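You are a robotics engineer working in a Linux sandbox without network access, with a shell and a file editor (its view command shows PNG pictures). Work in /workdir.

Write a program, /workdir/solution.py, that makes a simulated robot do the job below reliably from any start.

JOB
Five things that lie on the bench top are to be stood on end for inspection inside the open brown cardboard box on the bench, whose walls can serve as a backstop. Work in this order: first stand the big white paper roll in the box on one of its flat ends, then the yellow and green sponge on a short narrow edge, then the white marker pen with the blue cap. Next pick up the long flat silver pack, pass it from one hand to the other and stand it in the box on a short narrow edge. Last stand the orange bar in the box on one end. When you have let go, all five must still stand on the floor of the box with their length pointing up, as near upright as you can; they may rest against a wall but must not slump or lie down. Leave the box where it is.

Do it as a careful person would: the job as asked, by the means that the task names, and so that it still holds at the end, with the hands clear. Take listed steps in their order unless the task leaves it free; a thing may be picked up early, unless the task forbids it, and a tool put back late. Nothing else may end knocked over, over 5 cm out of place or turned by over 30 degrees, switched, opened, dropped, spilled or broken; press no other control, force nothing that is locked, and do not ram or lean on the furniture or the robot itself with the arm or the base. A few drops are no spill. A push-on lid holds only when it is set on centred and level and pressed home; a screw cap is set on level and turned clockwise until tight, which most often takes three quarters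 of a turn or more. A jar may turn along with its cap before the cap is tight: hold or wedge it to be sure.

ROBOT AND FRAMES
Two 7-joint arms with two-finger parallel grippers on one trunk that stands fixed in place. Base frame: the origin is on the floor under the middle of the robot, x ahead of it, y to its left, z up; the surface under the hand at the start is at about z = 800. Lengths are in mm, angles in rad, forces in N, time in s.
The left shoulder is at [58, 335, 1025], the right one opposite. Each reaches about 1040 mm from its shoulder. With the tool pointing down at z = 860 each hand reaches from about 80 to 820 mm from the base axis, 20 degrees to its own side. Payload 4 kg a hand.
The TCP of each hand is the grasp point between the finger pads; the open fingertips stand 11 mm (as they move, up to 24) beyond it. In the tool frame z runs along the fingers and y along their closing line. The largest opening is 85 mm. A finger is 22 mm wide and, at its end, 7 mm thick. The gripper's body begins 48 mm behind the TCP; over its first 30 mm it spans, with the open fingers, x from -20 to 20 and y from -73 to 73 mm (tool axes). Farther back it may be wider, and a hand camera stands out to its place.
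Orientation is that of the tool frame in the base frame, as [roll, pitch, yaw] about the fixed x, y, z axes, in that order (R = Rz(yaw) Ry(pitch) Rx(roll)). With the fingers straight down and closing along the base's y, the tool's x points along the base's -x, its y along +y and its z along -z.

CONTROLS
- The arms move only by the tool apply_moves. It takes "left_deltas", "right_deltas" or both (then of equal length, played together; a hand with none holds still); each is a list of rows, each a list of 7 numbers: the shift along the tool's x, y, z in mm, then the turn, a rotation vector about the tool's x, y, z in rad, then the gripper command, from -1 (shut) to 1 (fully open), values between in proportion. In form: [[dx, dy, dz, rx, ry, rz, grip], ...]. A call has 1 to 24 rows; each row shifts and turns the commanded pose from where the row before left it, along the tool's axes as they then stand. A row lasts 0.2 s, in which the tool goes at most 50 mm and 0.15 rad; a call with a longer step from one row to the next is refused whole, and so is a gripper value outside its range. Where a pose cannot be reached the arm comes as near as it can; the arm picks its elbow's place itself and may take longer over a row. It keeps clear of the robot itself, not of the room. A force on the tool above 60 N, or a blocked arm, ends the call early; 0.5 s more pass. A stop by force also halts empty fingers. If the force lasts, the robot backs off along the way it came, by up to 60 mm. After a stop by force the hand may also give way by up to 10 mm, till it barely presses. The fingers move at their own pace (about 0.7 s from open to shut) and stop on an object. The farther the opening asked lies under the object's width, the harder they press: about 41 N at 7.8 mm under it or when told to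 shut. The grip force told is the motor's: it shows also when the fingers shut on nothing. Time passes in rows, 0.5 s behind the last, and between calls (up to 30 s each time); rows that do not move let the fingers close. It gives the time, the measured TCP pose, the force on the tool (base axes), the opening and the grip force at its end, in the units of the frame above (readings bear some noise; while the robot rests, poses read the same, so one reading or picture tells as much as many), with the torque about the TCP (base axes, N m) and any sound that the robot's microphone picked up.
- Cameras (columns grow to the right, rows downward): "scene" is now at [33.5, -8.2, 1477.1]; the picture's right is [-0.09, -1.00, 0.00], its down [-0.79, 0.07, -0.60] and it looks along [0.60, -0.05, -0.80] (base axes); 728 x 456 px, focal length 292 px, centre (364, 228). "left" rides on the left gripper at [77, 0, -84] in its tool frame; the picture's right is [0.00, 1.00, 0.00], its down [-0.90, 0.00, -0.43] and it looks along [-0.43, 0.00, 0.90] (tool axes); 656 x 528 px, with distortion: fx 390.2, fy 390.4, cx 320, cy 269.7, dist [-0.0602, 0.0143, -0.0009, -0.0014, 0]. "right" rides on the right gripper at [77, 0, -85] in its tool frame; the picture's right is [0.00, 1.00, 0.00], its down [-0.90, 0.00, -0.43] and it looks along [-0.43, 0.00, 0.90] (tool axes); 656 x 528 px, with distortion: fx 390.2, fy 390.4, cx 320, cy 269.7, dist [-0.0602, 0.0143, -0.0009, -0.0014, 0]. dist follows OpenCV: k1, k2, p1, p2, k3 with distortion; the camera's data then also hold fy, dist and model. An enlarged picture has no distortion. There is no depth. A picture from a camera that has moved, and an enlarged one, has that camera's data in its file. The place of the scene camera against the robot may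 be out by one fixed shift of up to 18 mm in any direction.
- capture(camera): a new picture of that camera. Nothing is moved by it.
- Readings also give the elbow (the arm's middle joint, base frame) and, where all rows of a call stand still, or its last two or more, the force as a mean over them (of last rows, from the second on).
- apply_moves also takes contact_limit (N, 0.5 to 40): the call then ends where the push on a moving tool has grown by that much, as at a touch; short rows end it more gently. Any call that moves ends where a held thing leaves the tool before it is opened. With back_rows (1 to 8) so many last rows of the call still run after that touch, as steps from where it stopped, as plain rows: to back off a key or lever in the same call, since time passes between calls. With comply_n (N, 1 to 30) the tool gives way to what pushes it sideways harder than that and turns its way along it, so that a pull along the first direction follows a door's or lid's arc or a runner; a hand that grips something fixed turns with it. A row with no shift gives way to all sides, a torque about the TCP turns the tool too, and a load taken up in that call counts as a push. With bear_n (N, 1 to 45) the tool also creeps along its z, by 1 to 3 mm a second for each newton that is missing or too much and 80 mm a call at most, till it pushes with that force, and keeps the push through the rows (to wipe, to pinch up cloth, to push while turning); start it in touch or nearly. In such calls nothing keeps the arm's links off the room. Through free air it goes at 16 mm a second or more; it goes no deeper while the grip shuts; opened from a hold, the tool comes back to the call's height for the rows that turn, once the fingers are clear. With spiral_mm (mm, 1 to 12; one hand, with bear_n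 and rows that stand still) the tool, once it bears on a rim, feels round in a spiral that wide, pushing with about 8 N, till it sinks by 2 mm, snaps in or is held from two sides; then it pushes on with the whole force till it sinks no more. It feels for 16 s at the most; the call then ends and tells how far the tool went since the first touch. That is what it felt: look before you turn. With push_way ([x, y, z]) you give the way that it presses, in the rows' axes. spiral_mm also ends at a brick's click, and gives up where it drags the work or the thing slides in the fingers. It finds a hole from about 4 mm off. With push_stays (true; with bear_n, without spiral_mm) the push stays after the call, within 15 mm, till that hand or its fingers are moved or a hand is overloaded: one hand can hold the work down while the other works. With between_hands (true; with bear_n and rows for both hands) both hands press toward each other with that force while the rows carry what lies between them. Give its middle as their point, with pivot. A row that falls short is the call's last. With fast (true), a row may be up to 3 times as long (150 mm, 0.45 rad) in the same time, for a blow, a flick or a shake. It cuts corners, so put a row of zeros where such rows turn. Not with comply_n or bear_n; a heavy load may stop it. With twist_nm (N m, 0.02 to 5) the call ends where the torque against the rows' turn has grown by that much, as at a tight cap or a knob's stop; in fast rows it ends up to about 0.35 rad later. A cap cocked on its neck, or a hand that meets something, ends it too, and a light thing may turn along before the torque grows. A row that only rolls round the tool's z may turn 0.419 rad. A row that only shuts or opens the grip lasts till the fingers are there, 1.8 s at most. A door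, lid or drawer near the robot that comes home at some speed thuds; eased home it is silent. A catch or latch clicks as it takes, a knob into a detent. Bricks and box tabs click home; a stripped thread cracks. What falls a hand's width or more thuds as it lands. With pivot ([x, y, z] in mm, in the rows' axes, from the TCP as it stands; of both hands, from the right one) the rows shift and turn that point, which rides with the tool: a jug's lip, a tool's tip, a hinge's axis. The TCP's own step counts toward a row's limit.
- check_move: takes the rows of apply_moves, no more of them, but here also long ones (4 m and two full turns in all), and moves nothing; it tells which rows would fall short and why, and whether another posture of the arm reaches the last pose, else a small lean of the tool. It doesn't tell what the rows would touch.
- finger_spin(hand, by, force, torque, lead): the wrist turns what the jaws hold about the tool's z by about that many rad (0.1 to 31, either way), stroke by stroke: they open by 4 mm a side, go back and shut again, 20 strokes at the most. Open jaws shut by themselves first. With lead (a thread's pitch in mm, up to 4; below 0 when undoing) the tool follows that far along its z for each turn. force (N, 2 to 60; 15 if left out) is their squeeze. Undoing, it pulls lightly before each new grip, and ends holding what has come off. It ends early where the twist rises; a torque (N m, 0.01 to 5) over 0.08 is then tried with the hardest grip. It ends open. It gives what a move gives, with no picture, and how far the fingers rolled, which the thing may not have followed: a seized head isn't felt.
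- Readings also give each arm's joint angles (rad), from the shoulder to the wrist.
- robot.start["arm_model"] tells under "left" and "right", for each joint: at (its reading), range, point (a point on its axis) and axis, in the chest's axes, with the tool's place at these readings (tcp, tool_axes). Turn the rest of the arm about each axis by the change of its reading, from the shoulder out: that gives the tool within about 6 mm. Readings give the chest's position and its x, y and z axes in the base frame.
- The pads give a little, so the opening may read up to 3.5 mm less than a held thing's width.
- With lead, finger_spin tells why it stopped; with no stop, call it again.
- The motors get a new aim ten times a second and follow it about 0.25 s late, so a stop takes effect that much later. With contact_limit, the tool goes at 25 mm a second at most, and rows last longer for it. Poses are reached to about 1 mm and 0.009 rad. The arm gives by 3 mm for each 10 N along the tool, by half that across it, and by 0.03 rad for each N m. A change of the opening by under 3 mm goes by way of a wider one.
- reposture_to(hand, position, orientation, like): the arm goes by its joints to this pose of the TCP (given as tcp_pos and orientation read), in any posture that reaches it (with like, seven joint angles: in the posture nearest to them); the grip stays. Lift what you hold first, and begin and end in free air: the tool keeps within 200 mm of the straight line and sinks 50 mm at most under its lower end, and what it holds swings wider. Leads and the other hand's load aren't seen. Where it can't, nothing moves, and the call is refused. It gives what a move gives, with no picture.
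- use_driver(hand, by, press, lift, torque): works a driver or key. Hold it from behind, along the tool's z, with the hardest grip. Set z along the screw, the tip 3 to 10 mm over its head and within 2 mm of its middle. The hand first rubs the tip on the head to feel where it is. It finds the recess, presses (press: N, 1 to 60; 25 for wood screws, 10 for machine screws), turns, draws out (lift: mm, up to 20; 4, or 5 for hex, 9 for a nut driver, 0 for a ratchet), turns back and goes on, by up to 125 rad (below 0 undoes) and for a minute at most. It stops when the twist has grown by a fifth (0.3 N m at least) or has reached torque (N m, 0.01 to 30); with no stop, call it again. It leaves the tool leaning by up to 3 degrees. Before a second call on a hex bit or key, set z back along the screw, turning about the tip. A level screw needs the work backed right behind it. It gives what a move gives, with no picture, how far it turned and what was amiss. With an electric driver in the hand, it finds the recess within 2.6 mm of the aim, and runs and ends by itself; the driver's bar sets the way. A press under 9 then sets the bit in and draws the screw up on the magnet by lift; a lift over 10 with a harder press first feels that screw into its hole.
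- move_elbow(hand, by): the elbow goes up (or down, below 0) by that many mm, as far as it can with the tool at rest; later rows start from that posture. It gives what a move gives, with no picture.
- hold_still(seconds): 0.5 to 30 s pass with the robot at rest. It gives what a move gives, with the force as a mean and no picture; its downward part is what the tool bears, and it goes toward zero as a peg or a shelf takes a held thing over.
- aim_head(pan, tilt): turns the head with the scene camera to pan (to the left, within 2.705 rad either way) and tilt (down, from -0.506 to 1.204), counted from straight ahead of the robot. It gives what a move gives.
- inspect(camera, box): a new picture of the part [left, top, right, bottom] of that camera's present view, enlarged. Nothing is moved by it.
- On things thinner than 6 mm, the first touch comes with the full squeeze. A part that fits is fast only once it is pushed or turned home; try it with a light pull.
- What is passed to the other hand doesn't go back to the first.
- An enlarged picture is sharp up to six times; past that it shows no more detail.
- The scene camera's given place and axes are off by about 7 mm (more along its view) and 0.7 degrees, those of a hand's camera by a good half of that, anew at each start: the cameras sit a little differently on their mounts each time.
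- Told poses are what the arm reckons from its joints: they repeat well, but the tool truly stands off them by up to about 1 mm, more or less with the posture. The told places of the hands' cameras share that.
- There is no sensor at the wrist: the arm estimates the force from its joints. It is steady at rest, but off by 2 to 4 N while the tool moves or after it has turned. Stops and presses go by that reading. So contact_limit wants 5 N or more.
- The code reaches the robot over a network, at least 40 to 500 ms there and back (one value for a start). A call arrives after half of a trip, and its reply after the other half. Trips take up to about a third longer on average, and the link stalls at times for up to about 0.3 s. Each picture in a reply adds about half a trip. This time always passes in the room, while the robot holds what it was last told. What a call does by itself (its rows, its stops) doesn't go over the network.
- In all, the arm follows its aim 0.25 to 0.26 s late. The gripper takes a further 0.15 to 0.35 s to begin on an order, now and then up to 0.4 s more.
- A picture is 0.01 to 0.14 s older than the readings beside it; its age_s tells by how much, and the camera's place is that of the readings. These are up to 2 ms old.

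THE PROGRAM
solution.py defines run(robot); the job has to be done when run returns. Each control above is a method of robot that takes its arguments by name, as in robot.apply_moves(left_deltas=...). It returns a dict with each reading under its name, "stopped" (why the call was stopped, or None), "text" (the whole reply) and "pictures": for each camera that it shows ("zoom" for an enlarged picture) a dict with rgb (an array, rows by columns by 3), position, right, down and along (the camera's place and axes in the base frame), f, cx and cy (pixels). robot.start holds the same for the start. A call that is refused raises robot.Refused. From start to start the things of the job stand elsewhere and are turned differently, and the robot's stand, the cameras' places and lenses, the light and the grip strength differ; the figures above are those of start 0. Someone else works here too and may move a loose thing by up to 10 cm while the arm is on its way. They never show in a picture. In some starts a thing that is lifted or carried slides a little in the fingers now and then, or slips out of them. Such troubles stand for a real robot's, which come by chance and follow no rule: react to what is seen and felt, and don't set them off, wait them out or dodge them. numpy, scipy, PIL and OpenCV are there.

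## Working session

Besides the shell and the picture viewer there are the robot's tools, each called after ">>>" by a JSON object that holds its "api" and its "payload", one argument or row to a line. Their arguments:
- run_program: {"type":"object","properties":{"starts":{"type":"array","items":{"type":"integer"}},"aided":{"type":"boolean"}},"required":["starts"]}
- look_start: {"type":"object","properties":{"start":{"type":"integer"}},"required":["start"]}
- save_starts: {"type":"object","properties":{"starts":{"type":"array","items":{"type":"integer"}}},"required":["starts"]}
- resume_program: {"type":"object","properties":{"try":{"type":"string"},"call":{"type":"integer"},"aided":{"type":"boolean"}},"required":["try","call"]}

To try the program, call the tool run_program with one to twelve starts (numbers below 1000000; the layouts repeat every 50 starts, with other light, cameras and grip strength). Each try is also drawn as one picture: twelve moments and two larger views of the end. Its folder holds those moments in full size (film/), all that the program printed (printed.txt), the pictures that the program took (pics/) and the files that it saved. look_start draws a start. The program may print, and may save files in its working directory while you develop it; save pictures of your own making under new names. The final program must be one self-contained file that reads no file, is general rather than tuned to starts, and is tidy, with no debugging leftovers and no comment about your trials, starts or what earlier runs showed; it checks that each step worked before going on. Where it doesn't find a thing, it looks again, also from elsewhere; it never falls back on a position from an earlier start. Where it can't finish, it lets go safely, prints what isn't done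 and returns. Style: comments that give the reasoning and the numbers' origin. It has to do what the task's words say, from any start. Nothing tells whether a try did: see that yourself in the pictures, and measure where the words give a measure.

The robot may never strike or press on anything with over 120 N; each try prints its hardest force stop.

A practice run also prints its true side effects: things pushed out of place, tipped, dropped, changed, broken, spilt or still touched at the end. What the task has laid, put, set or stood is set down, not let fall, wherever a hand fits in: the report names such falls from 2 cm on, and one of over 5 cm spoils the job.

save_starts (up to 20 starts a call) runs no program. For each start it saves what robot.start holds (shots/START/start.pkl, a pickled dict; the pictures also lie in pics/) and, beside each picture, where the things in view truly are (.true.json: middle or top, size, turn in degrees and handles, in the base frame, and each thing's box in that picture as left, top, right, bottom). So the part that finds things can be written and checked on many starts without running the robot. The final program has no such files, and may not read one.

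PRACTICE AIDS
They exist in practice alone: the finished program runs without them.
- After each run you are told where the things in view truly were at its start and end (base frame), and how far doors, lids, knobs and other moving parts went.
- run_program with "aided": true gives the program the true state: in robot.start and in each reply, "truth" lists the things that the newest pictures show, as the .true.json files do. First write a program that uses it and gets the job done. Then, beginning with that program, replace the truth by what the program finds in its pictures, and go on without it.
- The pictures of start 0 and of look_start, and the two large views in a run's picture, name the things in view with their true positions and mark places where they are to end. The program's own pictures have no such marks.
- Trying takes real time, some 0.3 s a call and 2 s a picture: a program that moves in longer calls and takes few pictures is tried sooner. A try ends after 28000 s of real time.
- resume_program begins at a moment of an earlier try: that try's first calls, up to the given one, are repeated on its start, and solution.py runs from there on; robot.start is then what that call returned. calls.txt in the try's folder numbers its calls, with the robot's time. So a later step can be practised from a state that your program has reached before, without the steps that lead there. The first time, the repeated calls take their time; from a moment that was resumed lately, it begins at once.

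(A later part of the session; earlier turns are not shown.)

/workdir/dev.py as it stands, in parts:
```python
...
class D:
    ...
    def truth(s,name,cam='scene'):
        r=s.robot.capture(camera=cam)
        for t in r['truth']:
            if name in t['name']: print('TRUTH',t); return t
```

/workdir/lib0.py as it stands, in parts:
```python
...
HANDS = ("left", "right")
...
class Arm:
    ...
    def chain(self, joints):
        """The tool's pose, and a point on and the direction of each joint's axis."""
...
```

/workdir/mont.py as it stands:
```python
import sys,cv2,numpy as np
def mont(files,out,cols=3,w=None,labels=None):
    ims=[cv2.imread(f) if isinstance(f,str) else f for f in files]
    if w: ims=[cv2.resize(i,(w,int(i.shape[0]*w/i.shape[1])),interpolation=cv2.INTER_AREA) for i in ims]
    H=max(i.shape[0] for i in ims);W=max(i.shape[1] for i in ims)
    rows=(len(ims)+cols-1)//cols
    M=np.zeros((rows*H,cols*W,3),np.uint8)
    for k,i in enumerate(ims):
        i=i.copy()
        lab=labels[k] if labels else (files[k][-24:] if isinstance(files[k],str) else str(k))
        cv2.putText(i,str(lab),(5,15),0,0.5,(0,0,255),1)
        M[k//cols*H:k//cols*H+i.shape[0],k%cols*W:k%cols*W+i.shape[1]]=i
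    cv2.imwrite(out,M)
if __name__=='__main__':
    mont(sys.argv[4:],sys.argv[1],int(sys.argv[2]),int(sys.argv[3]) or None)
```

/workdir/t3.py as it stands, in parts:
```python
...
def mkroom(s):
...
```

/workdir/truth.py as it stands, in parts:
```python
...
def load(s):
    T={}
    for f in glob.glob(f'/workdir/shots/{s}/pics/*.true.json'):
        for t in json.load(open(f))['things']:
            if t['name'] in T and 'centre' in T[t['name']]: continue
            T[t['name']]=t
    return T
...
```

View /workdir/start0/pics/000_scene.png

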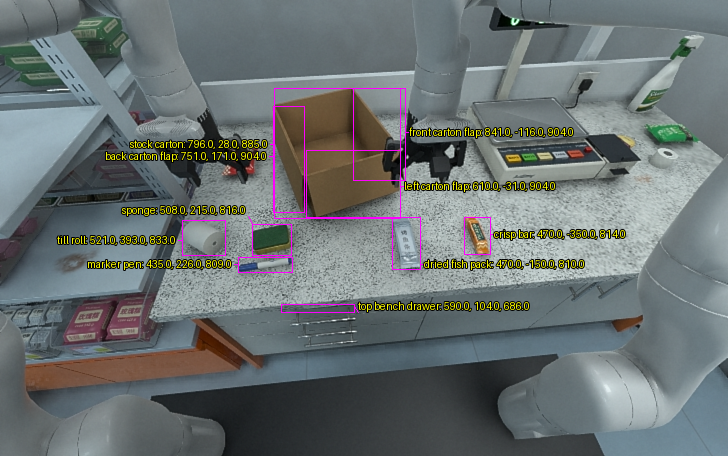

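```bash
cd /workdir; python3 truth.py | head -50; ls runs; ls v | head -50
```

```text
 0 796,28 y17 | 521,393 y-126 | 508,215 y98 | 435,226 y96 | 470,-150 y-90 | 470,-350 y-90 |  bfl [ 482.  250. 1069.] [ 436. -145. 1073.] [-0.091, 0.925] 292 390
 1 823,-172 y12 | 429,496 y66 | 613,93 y-135 | 627,291 y-138 | 520,-100 y-90 | 520,-300 y-90 |  fr [ 474.  266. 1072.] [ 445. -116. 1063.] [0.337, 0.866] 346 390
 2 851,17 y-71 | 580,259 y168 | 410,382 y-167 | 537,15 y-148 | 470,-150 y-90 | 470,-350 y-90 |  fl [ 476.  262. 1077.] [ 425. -175. 1130.] [-0.03, 1.026] 288 390
 3 893,-78 y-76 | 586,372 y21 | 420,-36 y102 | 598,111 y33 | 520,-200 y-90 | 520,-400 y-90 |  br [ 445.  117. 1105.] [ 429. -164. 1054.] [-0.112, 0.897] 373 390
 4 782,-143 y76 | 499,377 y-9 | 367,283 y177 | 518,215 y-118 | 470,-150 y-90 | 470,-350 y-90 |  blr [ 480.  255. 1072.] [ 443. -124. 1066.] [0.223, 0.949] 326 390
 5 795,-106 y75 | 415,363 y97 | 305,48 y110 | 476,-78 y22 | 420,-200 y-90 | 420,-400 y-90 |  blr [ 435.  147. 1050.] [ 483. -349. 1063.] [-0.038, 0.876] 307 390
 6 803,-103 y11 | 524,330 y24 | 427,194 y-115 | 513,65 y82 | 470,-150 y-90 | 470,-350 y-90 |  bl [ 498.  218. 1051.] [ 424. -179. 1149.] [0.024, 0.948] 375 390
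 7 857,-96 y81 | 408,450 y38 | 504,74 y-152 | 479,195 y-26 | 420,-100 y-90 | 420,-300 y-90 |  fr [ 467.  278. 1100.] [ 500. -213. 1051.] [0.115, 0.89] 339 390
 8 848,-179 y53 | 494,424 y122 | 440,289 y119 | 488,72 y107 | 470,-150 y-90 | 470,-350 y-90 |  bl [ 416.  196. 1101.] [ 417. -195. 1091.] [0.063, 0.892] 369 390
 9 894,-51 y86 | 601,395 y-110 | 414,126 y132 | 639,87 y124 | 520,-150 y-90 | 520,-350 y-90 |  f [ 417.  192. 1108.] [ 413. -203. 1092.] [0.024, 0.955] 334 390
10 879,108 y-9 | 525,351 y-42 | 548,219 y-141 | 497,34 y-29 | 520,-150 y-90 | 520,-350 y-90 |  l [ 476.  262. 1086.] [ 363.  -96. 1147.] [-0.099, 0.935] 325 390
11 925,-166 y82 | 463,349 y-79 | 494,219 y97 | 429,51 y-85 | 520,-150 y-90 | 520,-350 y-90 |  b [ 429.  165. 1122.] [ 432. -156. 1071.] [0.241, 0.941] 329 390
12 895,106 y38 | 455,292 y170 | 611,252 y106 | 578,71 y172 | 520,-100 y-90 | 520,-300 y-90 |  bl [ 424.  179. 1122.] [ 430. -160. 1061.] [0.284, 0.864] 330 390
13 900,-196 y19 | 515,282 y-142 | 638,170 y168 | 498,-91 y-127 | 520,-200 y-90 | 520,-400 y-90 |  l [ 432.  157. 1061.] [ 377. -263. 1138.] [0.068, 0.925] 325 390
14 846,-43 y56 | 408,497 y-79 | 444,290 y140 | 523,101 y158 | 470,-100 y-90 | 470,-300 y-90 |  fr [ 477.  261. 1074.] [ 450.  -92. 1098.] [0.335, 0.888] 341 390
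15 797,-200 y84 | 524,454 y-145 | 356,476 y-102 | 346,201 y81 | 420,-100 y-90 | 420,-300 y-90 |  b [ 432.  330. 1093.] [ 374.  -48. 1119.] [0.26, 0.977] 351 390
16 906,-33 y80 | 633,312 y13 | 483,360 y138 | 391,58 y89 | 520,-150 y-90 | 520,-350 y-90 |  b [ 410.  208. 1115.] [ 445. -115. 1115.] [0.232, 0.707] 279 390
17 801,-184 y59 | 537,394 y55 | 447,290 y-176 | 369,-26 y-120 | 470,-200 y-90 | 470,-400 y-90 |  fr [ 414.  200. 1121.] [ 467. -277. 1062.] [-0.056, 0.983] 360 390
18 851,-50 y-35 | 380,235 y55 | 555,-4 y151 | 455,119 y-10 | 470,-200 y-90 | 470,-400 y-90 |  fl [ 510.  190. 1050.] [ 477. -261. 1061.] [0.115, 0.953] 321 390
19 799,-10 y-85 | 421,261 y-5 | 301,69 y-106 | 504,180 y-83 | 420,-200 y-90 | 420,-400 y-90 |  br [ 419.  191. 1105.] [ 397. -232. 1112.] [-0.073, 0.981] 363 390
20 883,-40 y76 | 370,230 y2 | 419,366 y168 | 458,78 y-93 | 470,-150 y-90 | 470,-350 y-90 |  fr [ 404.  220. 1141.] [ 492. -231. 1062.] [0.023, 0.785] 286 390
21 766,-90 y-56 | 517,407 y-94 | 453,259 y-170 | 380,-33 y81 | 420,-150 y-90 | 420,-350 y-90 |  br [ 425.  174. 1131.] [ 415. -198. 1091.] [0.126, 0.969] 302 390
22 907,-105 y-21 | 499,417 y73 | 588,261 y124 | 562,44 y9 | 520,-100 y-90 | 520,-300 y-90 |  l [ 417.  195. 1110.] [ 446. -113. 1102.] [0.175, 0.784] 365 390
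23 746,55 y75 | 454,432 y6 | 421,318 y129 | 380,3 y25 | 470,-100 y-90 | 470,-300 y-90 |  blr [ 454.  299. 1065.] [ 440. -135. 1129.] [0.058, 0.874] 314 390
24 901,-21 y-38 | 529,286 y74 | 574,168 y167 | 573,-43 y-22 | 520,-200 y-90 | 520,-400 y-90 |  r [ 420.  188. 1098.] [ 410. -208. 1131.] [-0.208, 0.941] 276 390
25 758,-58 y-80 | 360,329 y-154 | 380,113 y170 | 491,306 y117 | 470,-100 y-90 | 470,-300 y-90 |  flr [ 408.  213. 1104.] [ 439. -135. 1056.] [0.291, 0.791] 290 390
26 759,-270 y-56 | 509,263 y-65 | 384,185 y-117 | 444,61 y144 | 420,-200 y-90 | 420,-400 y-90 |  fl [ 367.   82. 1135.] [ 456. -295. 1075.] [-0.087, 0.991] 361 390
27 887,66 y82 | 593,323 y56 | 543,128 y-141 | 432,124 y-83 | 520,-150 y-90 | 520,-350 y-90 |  b [ 401.  225. 1149.] [ 438. -140. 1108.] [-0.211, 0.747] 288 390
28 827,17 y76 | 537,359 y73 | 430,30 y-111 | 371,-112 y1 | 420,-200 y-90 | 420,-400 y-90 |  bl [ 426.  173. 1087.] [ 491. -234. 1065.] [0.101, 0.988] 325 390
29 839,-58 y-41 | 508,352 y-81 | 526,164 y-109 | 560,9 y95 | 470,-150 y-90 | 470,-350 y-90 |  fl [ 495.  223. 1055.] [ 478. -258. 1065.] [-0.031, 0.853] 299 390
30 873,133 y4 | 366,307 y146 | 591,275 y-115 | 431,27 y-22 | 470,-150 y-90 | 470,-350 y-90 |  fr [ 462.  287. 1077.] [ 436. -147. 1077.] [-0.056, 0.867] 329 390
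31 927,-170 y73 | 499,314 y91 | 411,97 y154 | 550,64 y-129 | 520,-150 y-90 | 520,-350 y-90 |  b [ 440.  136. 1136.] [ 429. -165. 1068.] [-0.065, 0.724] 297 390
32 916,133 y-85 | 507,489 y54 | 378,446 y127 | 459,253 y156 | 470,-100 y-90 | 470,-300 y-90 |  b [ 438.  323. 1094.] [ 454.  -76. 1087.] [0.148, 0.909] 293 390
33 847,-236 y89 | 532,381 y-118 | 416,189 y-175 | 367,-39 y138 | 470,-200 y-90 | 470,-400 y-90 |  f [ 427.  171. 1102.] [ 415. -198. 1151.] [0.042, 1.054] 283 390
34 879,-77 y-70 | 632,277 y148 | 497,259 y94 | 425,117 y111 | 520,-200 y-90 | 520,-400 y-90 |  f [ 408.  212. 1136.] [ 409. -211. 1143.] [-0.286, 0.845] 284 390
35 795,-78 y-26 | 517,341 y34 | 337,190 y-102 | 440,-4 y-152 | 420,-200 y-90 | 420,-400 y-90 |  fl [ 417.  193. 1148.] [ 399. -228. 1109.] [0.134, 0.904] 272 390
36 764,38 y85 | 369,357 y86 | 500,48 y129 | 469,200 y-25 | 420,-150 y-90 | 420,-350 y-90 |  blr [ 408.  210. 1083.] [ 439. -136. 1094.] [0.218, 1.012] 289 390
37 690,-220 y-84 | 380,268 y-159 | 533,191 y104 | 386,167 y172 | 420,-150 y-90 | 420,-350 y-90 |  flr [ 425.  177. 1063.] [ 415. -199. 1104.] [-0.176, 1.011] 342 390
38 865,-184 y-83 | 556,366 y-47 | 529,-81 y177 | 409,62 y-54 | 520,-200 y-90 | 520,-400 y-90 |  f [ 442.  125. 1136.] [ 412. -204. 1077.] [0.159, 0.822] 318 390
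39 806,-226 y-56 | 445,406 y-52 | 369,257 y162 | 403,-15 y-110 | 470,-150 y-90 | 470,-350 y-90 |  br [ 426.  173. 1109.] [ 414. -201. 1084.] [0.051, 1.063] 313 390
40 816,153 y-13 | 486,424 y32 | 500,234 y172 | 333,290 y-95 | 420,-100 y-90 | 420,-300 y-90 |  l [ 448.  308. 1116.] [ 375.  -29. 1146.] [0.052, 0.822] 352 390
41 838,-27 y-76 | 568,273 y106 | 567,72 y101 | 423,170 y-4 | 470,-100 y-90 | 470,-300 y-90 |  flr [ 472.  270. 1060.] [ 506. -198. 1047.] [0.002, 0.82] 297 390
42 799,1 y84 | 459,371 y-52 | 558,216 y-134 | 421,108 y40 | 520,-150 y-90 | 520,-350 y-90 |  blr [ 428.  169. 1083.] [ 444. -121. 1056.] [0.072, 1.009] 365 390
43 835,-87 y-63 | 492,344 y-143 | 353,359 y107 | 362,159 y111 | 470,-150 y-90 | 470,-350 y-90 |  flr [ 487.  241. 1053.] [ 501. -210. 1046.] [-0.026, 0.922] 363 390
44 897,33 y84 | 466,409 y103 | 546,121 y-106 | 630,-26 y166 | 520,-150 y-90 | 520,-350 y-90 |  f [ 424.  178. 1064.] [ 436. -148. 1061.] [0.098, 0.836] 321 390
45 759,-146 y86 | 413,401 y-52 | 483,219 y-145 | 376,55 y-80 | 470,-100 y-90 | 470,-300 y-90 |  flr [ 491.  233. 1064.] [ 489. -237. 1052.] [0.126, 0.979] 320 390
46 806,-245 y7 | 468,459 y-161 | 414,265 y-100 | 503,81 y-44 | 470,-150 y-90 | 470,-350 y-90 |  bl [ 404.  221. 1136.] [ 428. -167. 1066.] [0.005, 0.909] 304 390
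47 849,-135 y-82 | 451,413 y-54 | 467,134 y-177 | 468,-26 y-18 | 470,-150 y-90 | 470,-350 y-90 |  fl [ 443.  123. 1105.] [ 414. -201. 1115.] [0.164, 1.012] 324 390
48 733,73 y8 | 467,200 y-49 | 315,210 y-125 | 322,29 y-103 | 420,-200 y-90 | 420,-400 y-90 |  bfr [ 433.  153. 1052.] [ 482. -252. 1060.] [-0.059, 1.035] 319 390
49 871,-50 y-83 | 374,456 y74 | 517,389 y179 | 322,85 y82 | 420,-150 y-90 | 420,-350 y-90 |  b [ 394.  237. 1109.] [ 443. -124. 1055.] [-0.038, 0.775] 284 390
002_start1
005_start0
006_start0
007_start0
008_start0
009_start0
010_start0
011_start0
m.pngException ignored on flushing sys.stdout:
BrokenPipeError: [Errno 32] Broken pipe
```

```bash
cd /workdir; grep -h TRUTH runs/011_start0/printed.txt runs/010_start0/printed.txt | cut -c1-420 | head -14; ls runs/011_start0 runs/011_start0/pics; cat runs/011_start0/pics/*left.json | head -30; python3 -c "
from t3 import *
r=mkroom(0)
for h in HANDS:
    a=r.arms[h]; print(a.low,a.high,a.upper,a.fore,a.last); t,p,_=a.chain(np.array([0,-.45,0,2.1,0,1.49,2.4])); print(t.round(2),p.round())
"
```

```text
TRUTH {'name': 'marker pen', 'centre': [561.0, -229.0, 868.0], 'size': [135.0, 20.0, 18.0], 'yaw': -160.0, 'tilt': 90, 'foot_top_z': [800.0, 935.0]}
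TRUTH {'name': 'marker pen', 'centre': [560.0, -229.0, 867.0], 'size': [135.0, 20.0, 18.0], 'yaw': -34.0, 'tilt': 90, 'foot_top_z': [800.0, 935.0]}
TRUTH {'name': 'marker pen', 'centre': [560.0, -229.0, 867.0], 'size': [135.0, 20.0, 18.0], 'yaw': -34.0, 'tilt': 90, 'foot_top_z': [800.0, 935.0]}
TRUTH {'name': 'sponge', 'centre': [530.0, -65.0, 843.0], 'corners': [[559.0, -44.0, 815.0], [532.0, -31.0, 812.0], [501.0, -86.0, 812.0], [527.0, -102.0, 814.0]], 'top_z': 891.0}
TRUTH {'name': 'sponge', 'centre': [530.0, -66.0, 847.0], 'corners': [[559.0, -46.0, 815.0], [532.0, -31.0, 880.0], [501.0, -86.0, 881.0], [529.0, -101.0, 813.0]], 'top_z': 895.0}
TRUTH {'name': 'sponge', 'centre': [530.0, -66.0, 847.0], 'corners': [[559.0, -46.0, 815.0], [532.0, -31.0, 880.0], [501.0, -86.0, 881.0], [529.0, -101.0, 813.0]], 'top_z': 895.0}
TRUTH {'name': 'till roll', 'centre': [541.0, 149.0, 840.0], 'size': [80.0, 66.0, 66.0], 'yaw': 1.0, 'tilt': 90, 'foot_top_z': [800.0, 880.0]}
TRUTH {'name': 'till roll', 'centre': [541.0, 149.0, 840.0], 'size': [80.0, 66.0, 66.0], 'yaw': -78.0, 'tilt': 90, 'foot_top_z': [800.0, 880.0]}
TRUTH {'name': 'till roll', 'centre': [541.0, 149.0, 840.0], 'size': [80.0, 66.0, 66.0], 'yaw': -78.0, 'tilt': 90, 'foot_top_z': [800.0, 880.0]}
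runs/011_start0:
calls.txt
film
film.png
pics
printed.txt
solution.py

runs/011_start0/pics:
000_left.json
000_left.png
000_right.json
000_right.png
000_scene.json
000_scene.png
011_left.json
011_left.png
018_left.json
018_left.png
022_scene.json
022_scene.png
025_scene.json
025_scene.png
028_scene.json
028_scene.png
038_left.json
038_left.png
045_left.json
045_left.png
048_scene.json
048_scene.png
051_scene.json
051_scene.png
054_scene.json
054_scene.png
066_left.json
066_left.png
072_left.json
072_left.png
075_scene.json
075_scene.png
078_scene.json
078_scene.png
081_scene.json
081_scene.png
{"position": [405.5, 250.9, 1153.4], "right": [0.0005, 1.0, -0.0007], "down": [0.9026, -0.0001, 0.4305], "along": [0.4305, -0.0009, -0.9026], "f": 390.2, "cx": 320.0, "cy": 269.7, "fy": 390.4, "dist": [-0.0602, 0.0143, -0.0009, -0.0014, 0], "model": "radial", "age_s": 0.022}{"position": [451.9, 65.9, 845.3], "right": [-0.9945, -0.105, 0.0015], "down": [-0.043, 0.4201, 0.9065], "along": [-0.0959, 0.9015, -0.4223], "f": 390.2, "cx": 320.0, "cy": 269.7, "fy": 390.4, "dist": [-0.0602, 0.0143, -0.0009, -0.0014, 0], "model": "radial", "age_s": 0.019}{"position": [530.4, -212.5, 1128.5], "right": [-0.4987, -0.8668, -0.0002], "down": [-0.7903, 0.4547, -0.4107], "along": [0.3561, -0.2047, -0.9117], "f": 390.2, "cx": 320.0, "cy": 269.7, "fy": 390.4, "dist": [-0.0602, 0.0143, -0.0009, -0.0014, 0], "model": "radial", "age_s": 0.043}{"position": [528.8, 73.6, 843.0], "right": [-0.9896, -0.1433, -0.0006], "down": [-0.0602, 0.4114, 0.9095], "along": [-0.1302, 0.9001, -0.4157], "f": 390.2, "cx": 320.0, "cy": 269.7, "fy": 390.4, "dist": [-0.0602, 0.0143, -0.0009, -0.0014, 0], "model": "radial", "age_s": 0.027}{"position": [499.9, -48.2, 1087.9], "right": [-0.5013, -0.8653, -0.0003], "down": [-0.7875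, 0.4564, -0.4143], "along": [0.3587, -0.2074, -0.9102], "f": 390.2, "cx": 320.0, "cy": 269.7, "fy": 390.4, "dist": [-0.0602, 0.0143, -0.0009, -0.0014, 0], "model": "radial", "age_s": 0.031}{"position": [444.3, 286.8, 853.2], "right": [-0.8095, 0.5872, -0.0001], "down": [0.2442, 0.3367, 0.9094], "along": [0.534, 0.7361, -0.4159], "f": 390.2, "cx": 320.0, "cy": 269.7, "fy": 390.4, "dist": [-0.0602, 0.0143, -0.0009, -0.0014, 0], "model": "radial", "age_s": 0.022}{"position": [523.3, 160.1, 1071.8], "right": [-0.5034, -0.8641, 0.0012], "down": [-0.7872, 0.458, -0.4129], "along": [0.3563, -0.2088, -0.9108], "f": 390.2, "cx": 320.0, "cy": 269.7, "fy": 390.4, "dist": [-0.0602, 0.0143, -0.0009, -0.0014, 0], "model": "radial", "age_s": 0.046}[-2.93433 -2.07911 -2.93433  0.15491 -2.93433 -1.92204 -2.93433] [2.93433 2.07911 2.93433 2.41073 2.93433 1.92204 2.93433] 420.72629492292685 314.4269878554592 309.49993821952694
[[-7.40000e-01 -6.80000e-01  0.00000e+00  1.90880e+02]
 [-6.80000e-01  7.40000e-01 -0.00000e+00  3.28440e+02]
 [-0.00000e+00 -0.00000e+00 -1.00000e+00  1.06929e+03]
 [ 0.00000e+00  0.00000e+00  0.00000e+00  1.00000e+00]] [[  60.  330.  896.]
 [  60.  335. 1025.]
 [ -32.  342. 1214.]
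 [-123.  335. 1404.]
 [  85.  329. 1387.]
 [ 190.  329. 1379.]
 [ 191.  328. 1211.]]
[-2.93433 -2.07911 -2.93433  0.15491 -2.93433 -1.92204 -2.93433] [2.93433 2.07911 2.93433 2.41073 2.93433 1.92204 2.93433] 420.8017255880518 314.26029606767474 309.50018531685873
[[-7.40000e-01  6.80000e-01  0.00000e+00  1.90680e+02]
 [ 6.80000e-01  7.40000e-01  0.00000e+00 -3.28860e+02]
 [-0.00000e+00  0.00000e+00 -1.00000e+00  1.06936e+03]
 [ 0.00000e+00  0.00000e+00  0.00000e+00  1.00000e+00]] [[  60. -330.  896.]
 [  60. -336. 1025.]
 [ -32. -342. 1214.]
 [-123. -335. 1404.]
 [  85. -329. 1387.]
 [ 190. -329. 1379.]
 [ 190. -329. 1211.]]
```

```bash
cd /workdir; ls runs/*/pics | head -80; python3 - <<'E'
import pickle
d=pickle.load(open('shots/0/start.pkl','rb'))
print(d.keys()); print({k:(v if k!='rgb' else v.shape) for k,v in d['pictures']['left'].items()}); print({k:(v if k!='rgb' else v.shape) for k,v in d['pictures']['scene'].items()})
E
```

```text
runs/002_start1/pics:
000_left.json
000_left.png
000_right.json
000_right.png
000_scene.json
000_scene.png

runs/005_start0/pics:
000_left.json
000_left.png
000_right.json
000_right.png
000_scene.json
000_scene.png
001_zoom.json
001_zoom.png
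002_zoom.json
002_zoom.png
003_zoom.json
003_zoom.png
004_zoom.json
004_zoom.png
008_right.json
008_right.png
014_right.json
014_right.png
015_scene.json
015_scene.png

runs/006_start0/pics:
000_left.json
000_left.png
000_right.json
000_right.png
000_scene.json
000_scene.png
006_scene.json
006_scene.png
008_scene.json
008_scene.png
011_scene.json
011_scene.png
012_zoom.json
012_zoom.png
015_scene.json
015_scene.png
020_scene.json
020_scene.png
026_scene.json
026_scene.png
028_scene.json
028_scene.png
031_scene.json
031_scene.png
032_zoom.json
032_zoom.png
036_scene.json
036_scene.png
041_scene.json
041_scene.png

runs/007_start0/pics:
000_left.json
000_left.png
000_right.json
000_right.png
000_scene.json
000_scene.png
003_scene.json
003_scene.png
007_zoom.json
007_zoom.png

runs/008_start0/pics:
000_left.json
000_left.png
000_right.json
000_right.png
000_scene.json
dict_keys(['stopped', 'text', 'time_s', 'left_tcp_pos', 'left_orientation', 'left_force', 'left_ft_torque', 'left_width', 'left_grasp_force', 'left_joint angles', 'left_elbow', 'right_tcp_pos', 'right_orientation', 'right_force', 'right_ft_torque', 'right_width', 'right_grasp_force', 'right_joint angles', 'right_elbow', 'chest position', 'chest axes', 'head pan, tilt', 'pictures', 'arm_model'])
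{'position': array([ 405.5,  250.9, 1153.4]), 'right': array([ 5.e-04,  1.e+00, -7.e-04]), 'down': array([ 9.026e-01, -1.000e-04,  4.305e-01]), 'along': array([ 4.305e-01, -9.000e-04, -9.026e-01]), 'f': 390.2, 'cx': 320.0, 'cy': 269.7, 'fy': 390.4, 'dist': array([-0.0602,  0.0143, -0.0009, -0.0014,  0.    ]), 'model': 'radial', 'age_s': 0.022, 'rgb': (528, 656, 3)}
{'position': array([  33.5,   -8.2, 1477.1]), 'right': array([-0.0911, -0.9958,  0.    ]), 'down': array([-0.7949,  0.0727, -0.6024]), 'along': array([ 0.5998, -0.0549, -0.7982]), 'f': 291.5, 'cx': 364.0, 'cy': 228.0, 'age_s': 0.026, 'rgb': (456, 728, 3)}
```

```bash
cd /workdir; for f in runs/005_start0/pics/00[1-4]_zoom.json runs/005_start0/pics/000_scene.json; do cat $f; echo; python3 -c "
from PIL import Image; print(Image.open('${f%.json}.png').size)"; done; grep -n inspect runs/005_start0/calls.txt runs/005_start0/solution.py; python3 - <<'E'
import truth
print({(truth.load(s)['dried fish pack']['centre'][2],truth.load(s)['till roll']['centre'][2]) for s in range(60)})
E
python3 mont.py v/m.png 2 800 runs/005_start0/pics/00[1-4]_zoom.png
```

```text
{"position": [359.1, -145.9, 1157.7], "right": [-0.0001, 1.0, -0.0005], "down": [0.9028, 0.0004, 0.43], "along": [0.43, -0.0005, -0.9028], "f": 1019.1, "cx": 340.7, "cy": 421.7, "age_s": 0.027}
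(656, 527)
{"position": [359.0, -145.9, 1157.7], "right": [-0.0003, 1.0, -0.0007], "down": [0.9029, 0.0006, 0.4299], "along": [0.4299, -0.0006, -0.9029], "f": 1170.3, "cx": 989.4, "cy": 433.0, "age_s": 0.021}
(656, 527)
{"position": [405.4, 251.0, 1153.5], "right": [0.0003, 1.0, -0.0007], "down": [0.9026, 0.0001, 0.4306], "along": [0.4306, -0.0008, -0.9026], "f": 1125.2, "cx": 415.6, "cy": 526.2, "age_s": 0.045}
(656, 527)
{"position": [33.5, -8.1, 1477.1], "right": [-0.0909, -0.9959, 0.0], "down": [-0.7949, 0.0725, -0.6024], "along": [0.5999, -0.0547, -0.7982], "f": 1661.5, "cx": -69.2, "cy": 159.6, "age_s": 0.029}
(728, 456)
{"position": [33.5, -8.2, 1477.1], "right": [-0.0911, -0.9958, 0.0], "down": [-0.7949, 0.0727, -0.6024], "along": [0.5998, -0.0549, -0.7982], "f": 291.5, "cx": 364.0, "cy": 228.0, "age_s": 0.026}
(728, 456)
runs/005_start0/calls.txt:1:1 0.2 s inspect
runs/005_start0/calls.txt:2:2 0.5 s inspect
runs/005_start0/calls.txt:3:3 0.9 s inspect
runs/005_start0/calls.txt:4:4 1.3 s inspect
runs/005_start0/solution.py:26:    z=robot.inspect(camera='right',box=[230,110,400,310]); print(z['text'], {k:(v if k!='rgb' else v.shape) for k,v in z['pictures']['zoom'].items()})
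runs/005_start0/solution.py:27:    robot.inspect(camera='right',box=[20,130,190,300])
runs/005_start0/solution.py:28:    robot.inspect(camera='left',box=[190,90,390,270])
runs/005_start0/solution.py:29:    robot.inspect(camera='scene',box=[380,200,500,280])
{(810.0, 833.0)}
```

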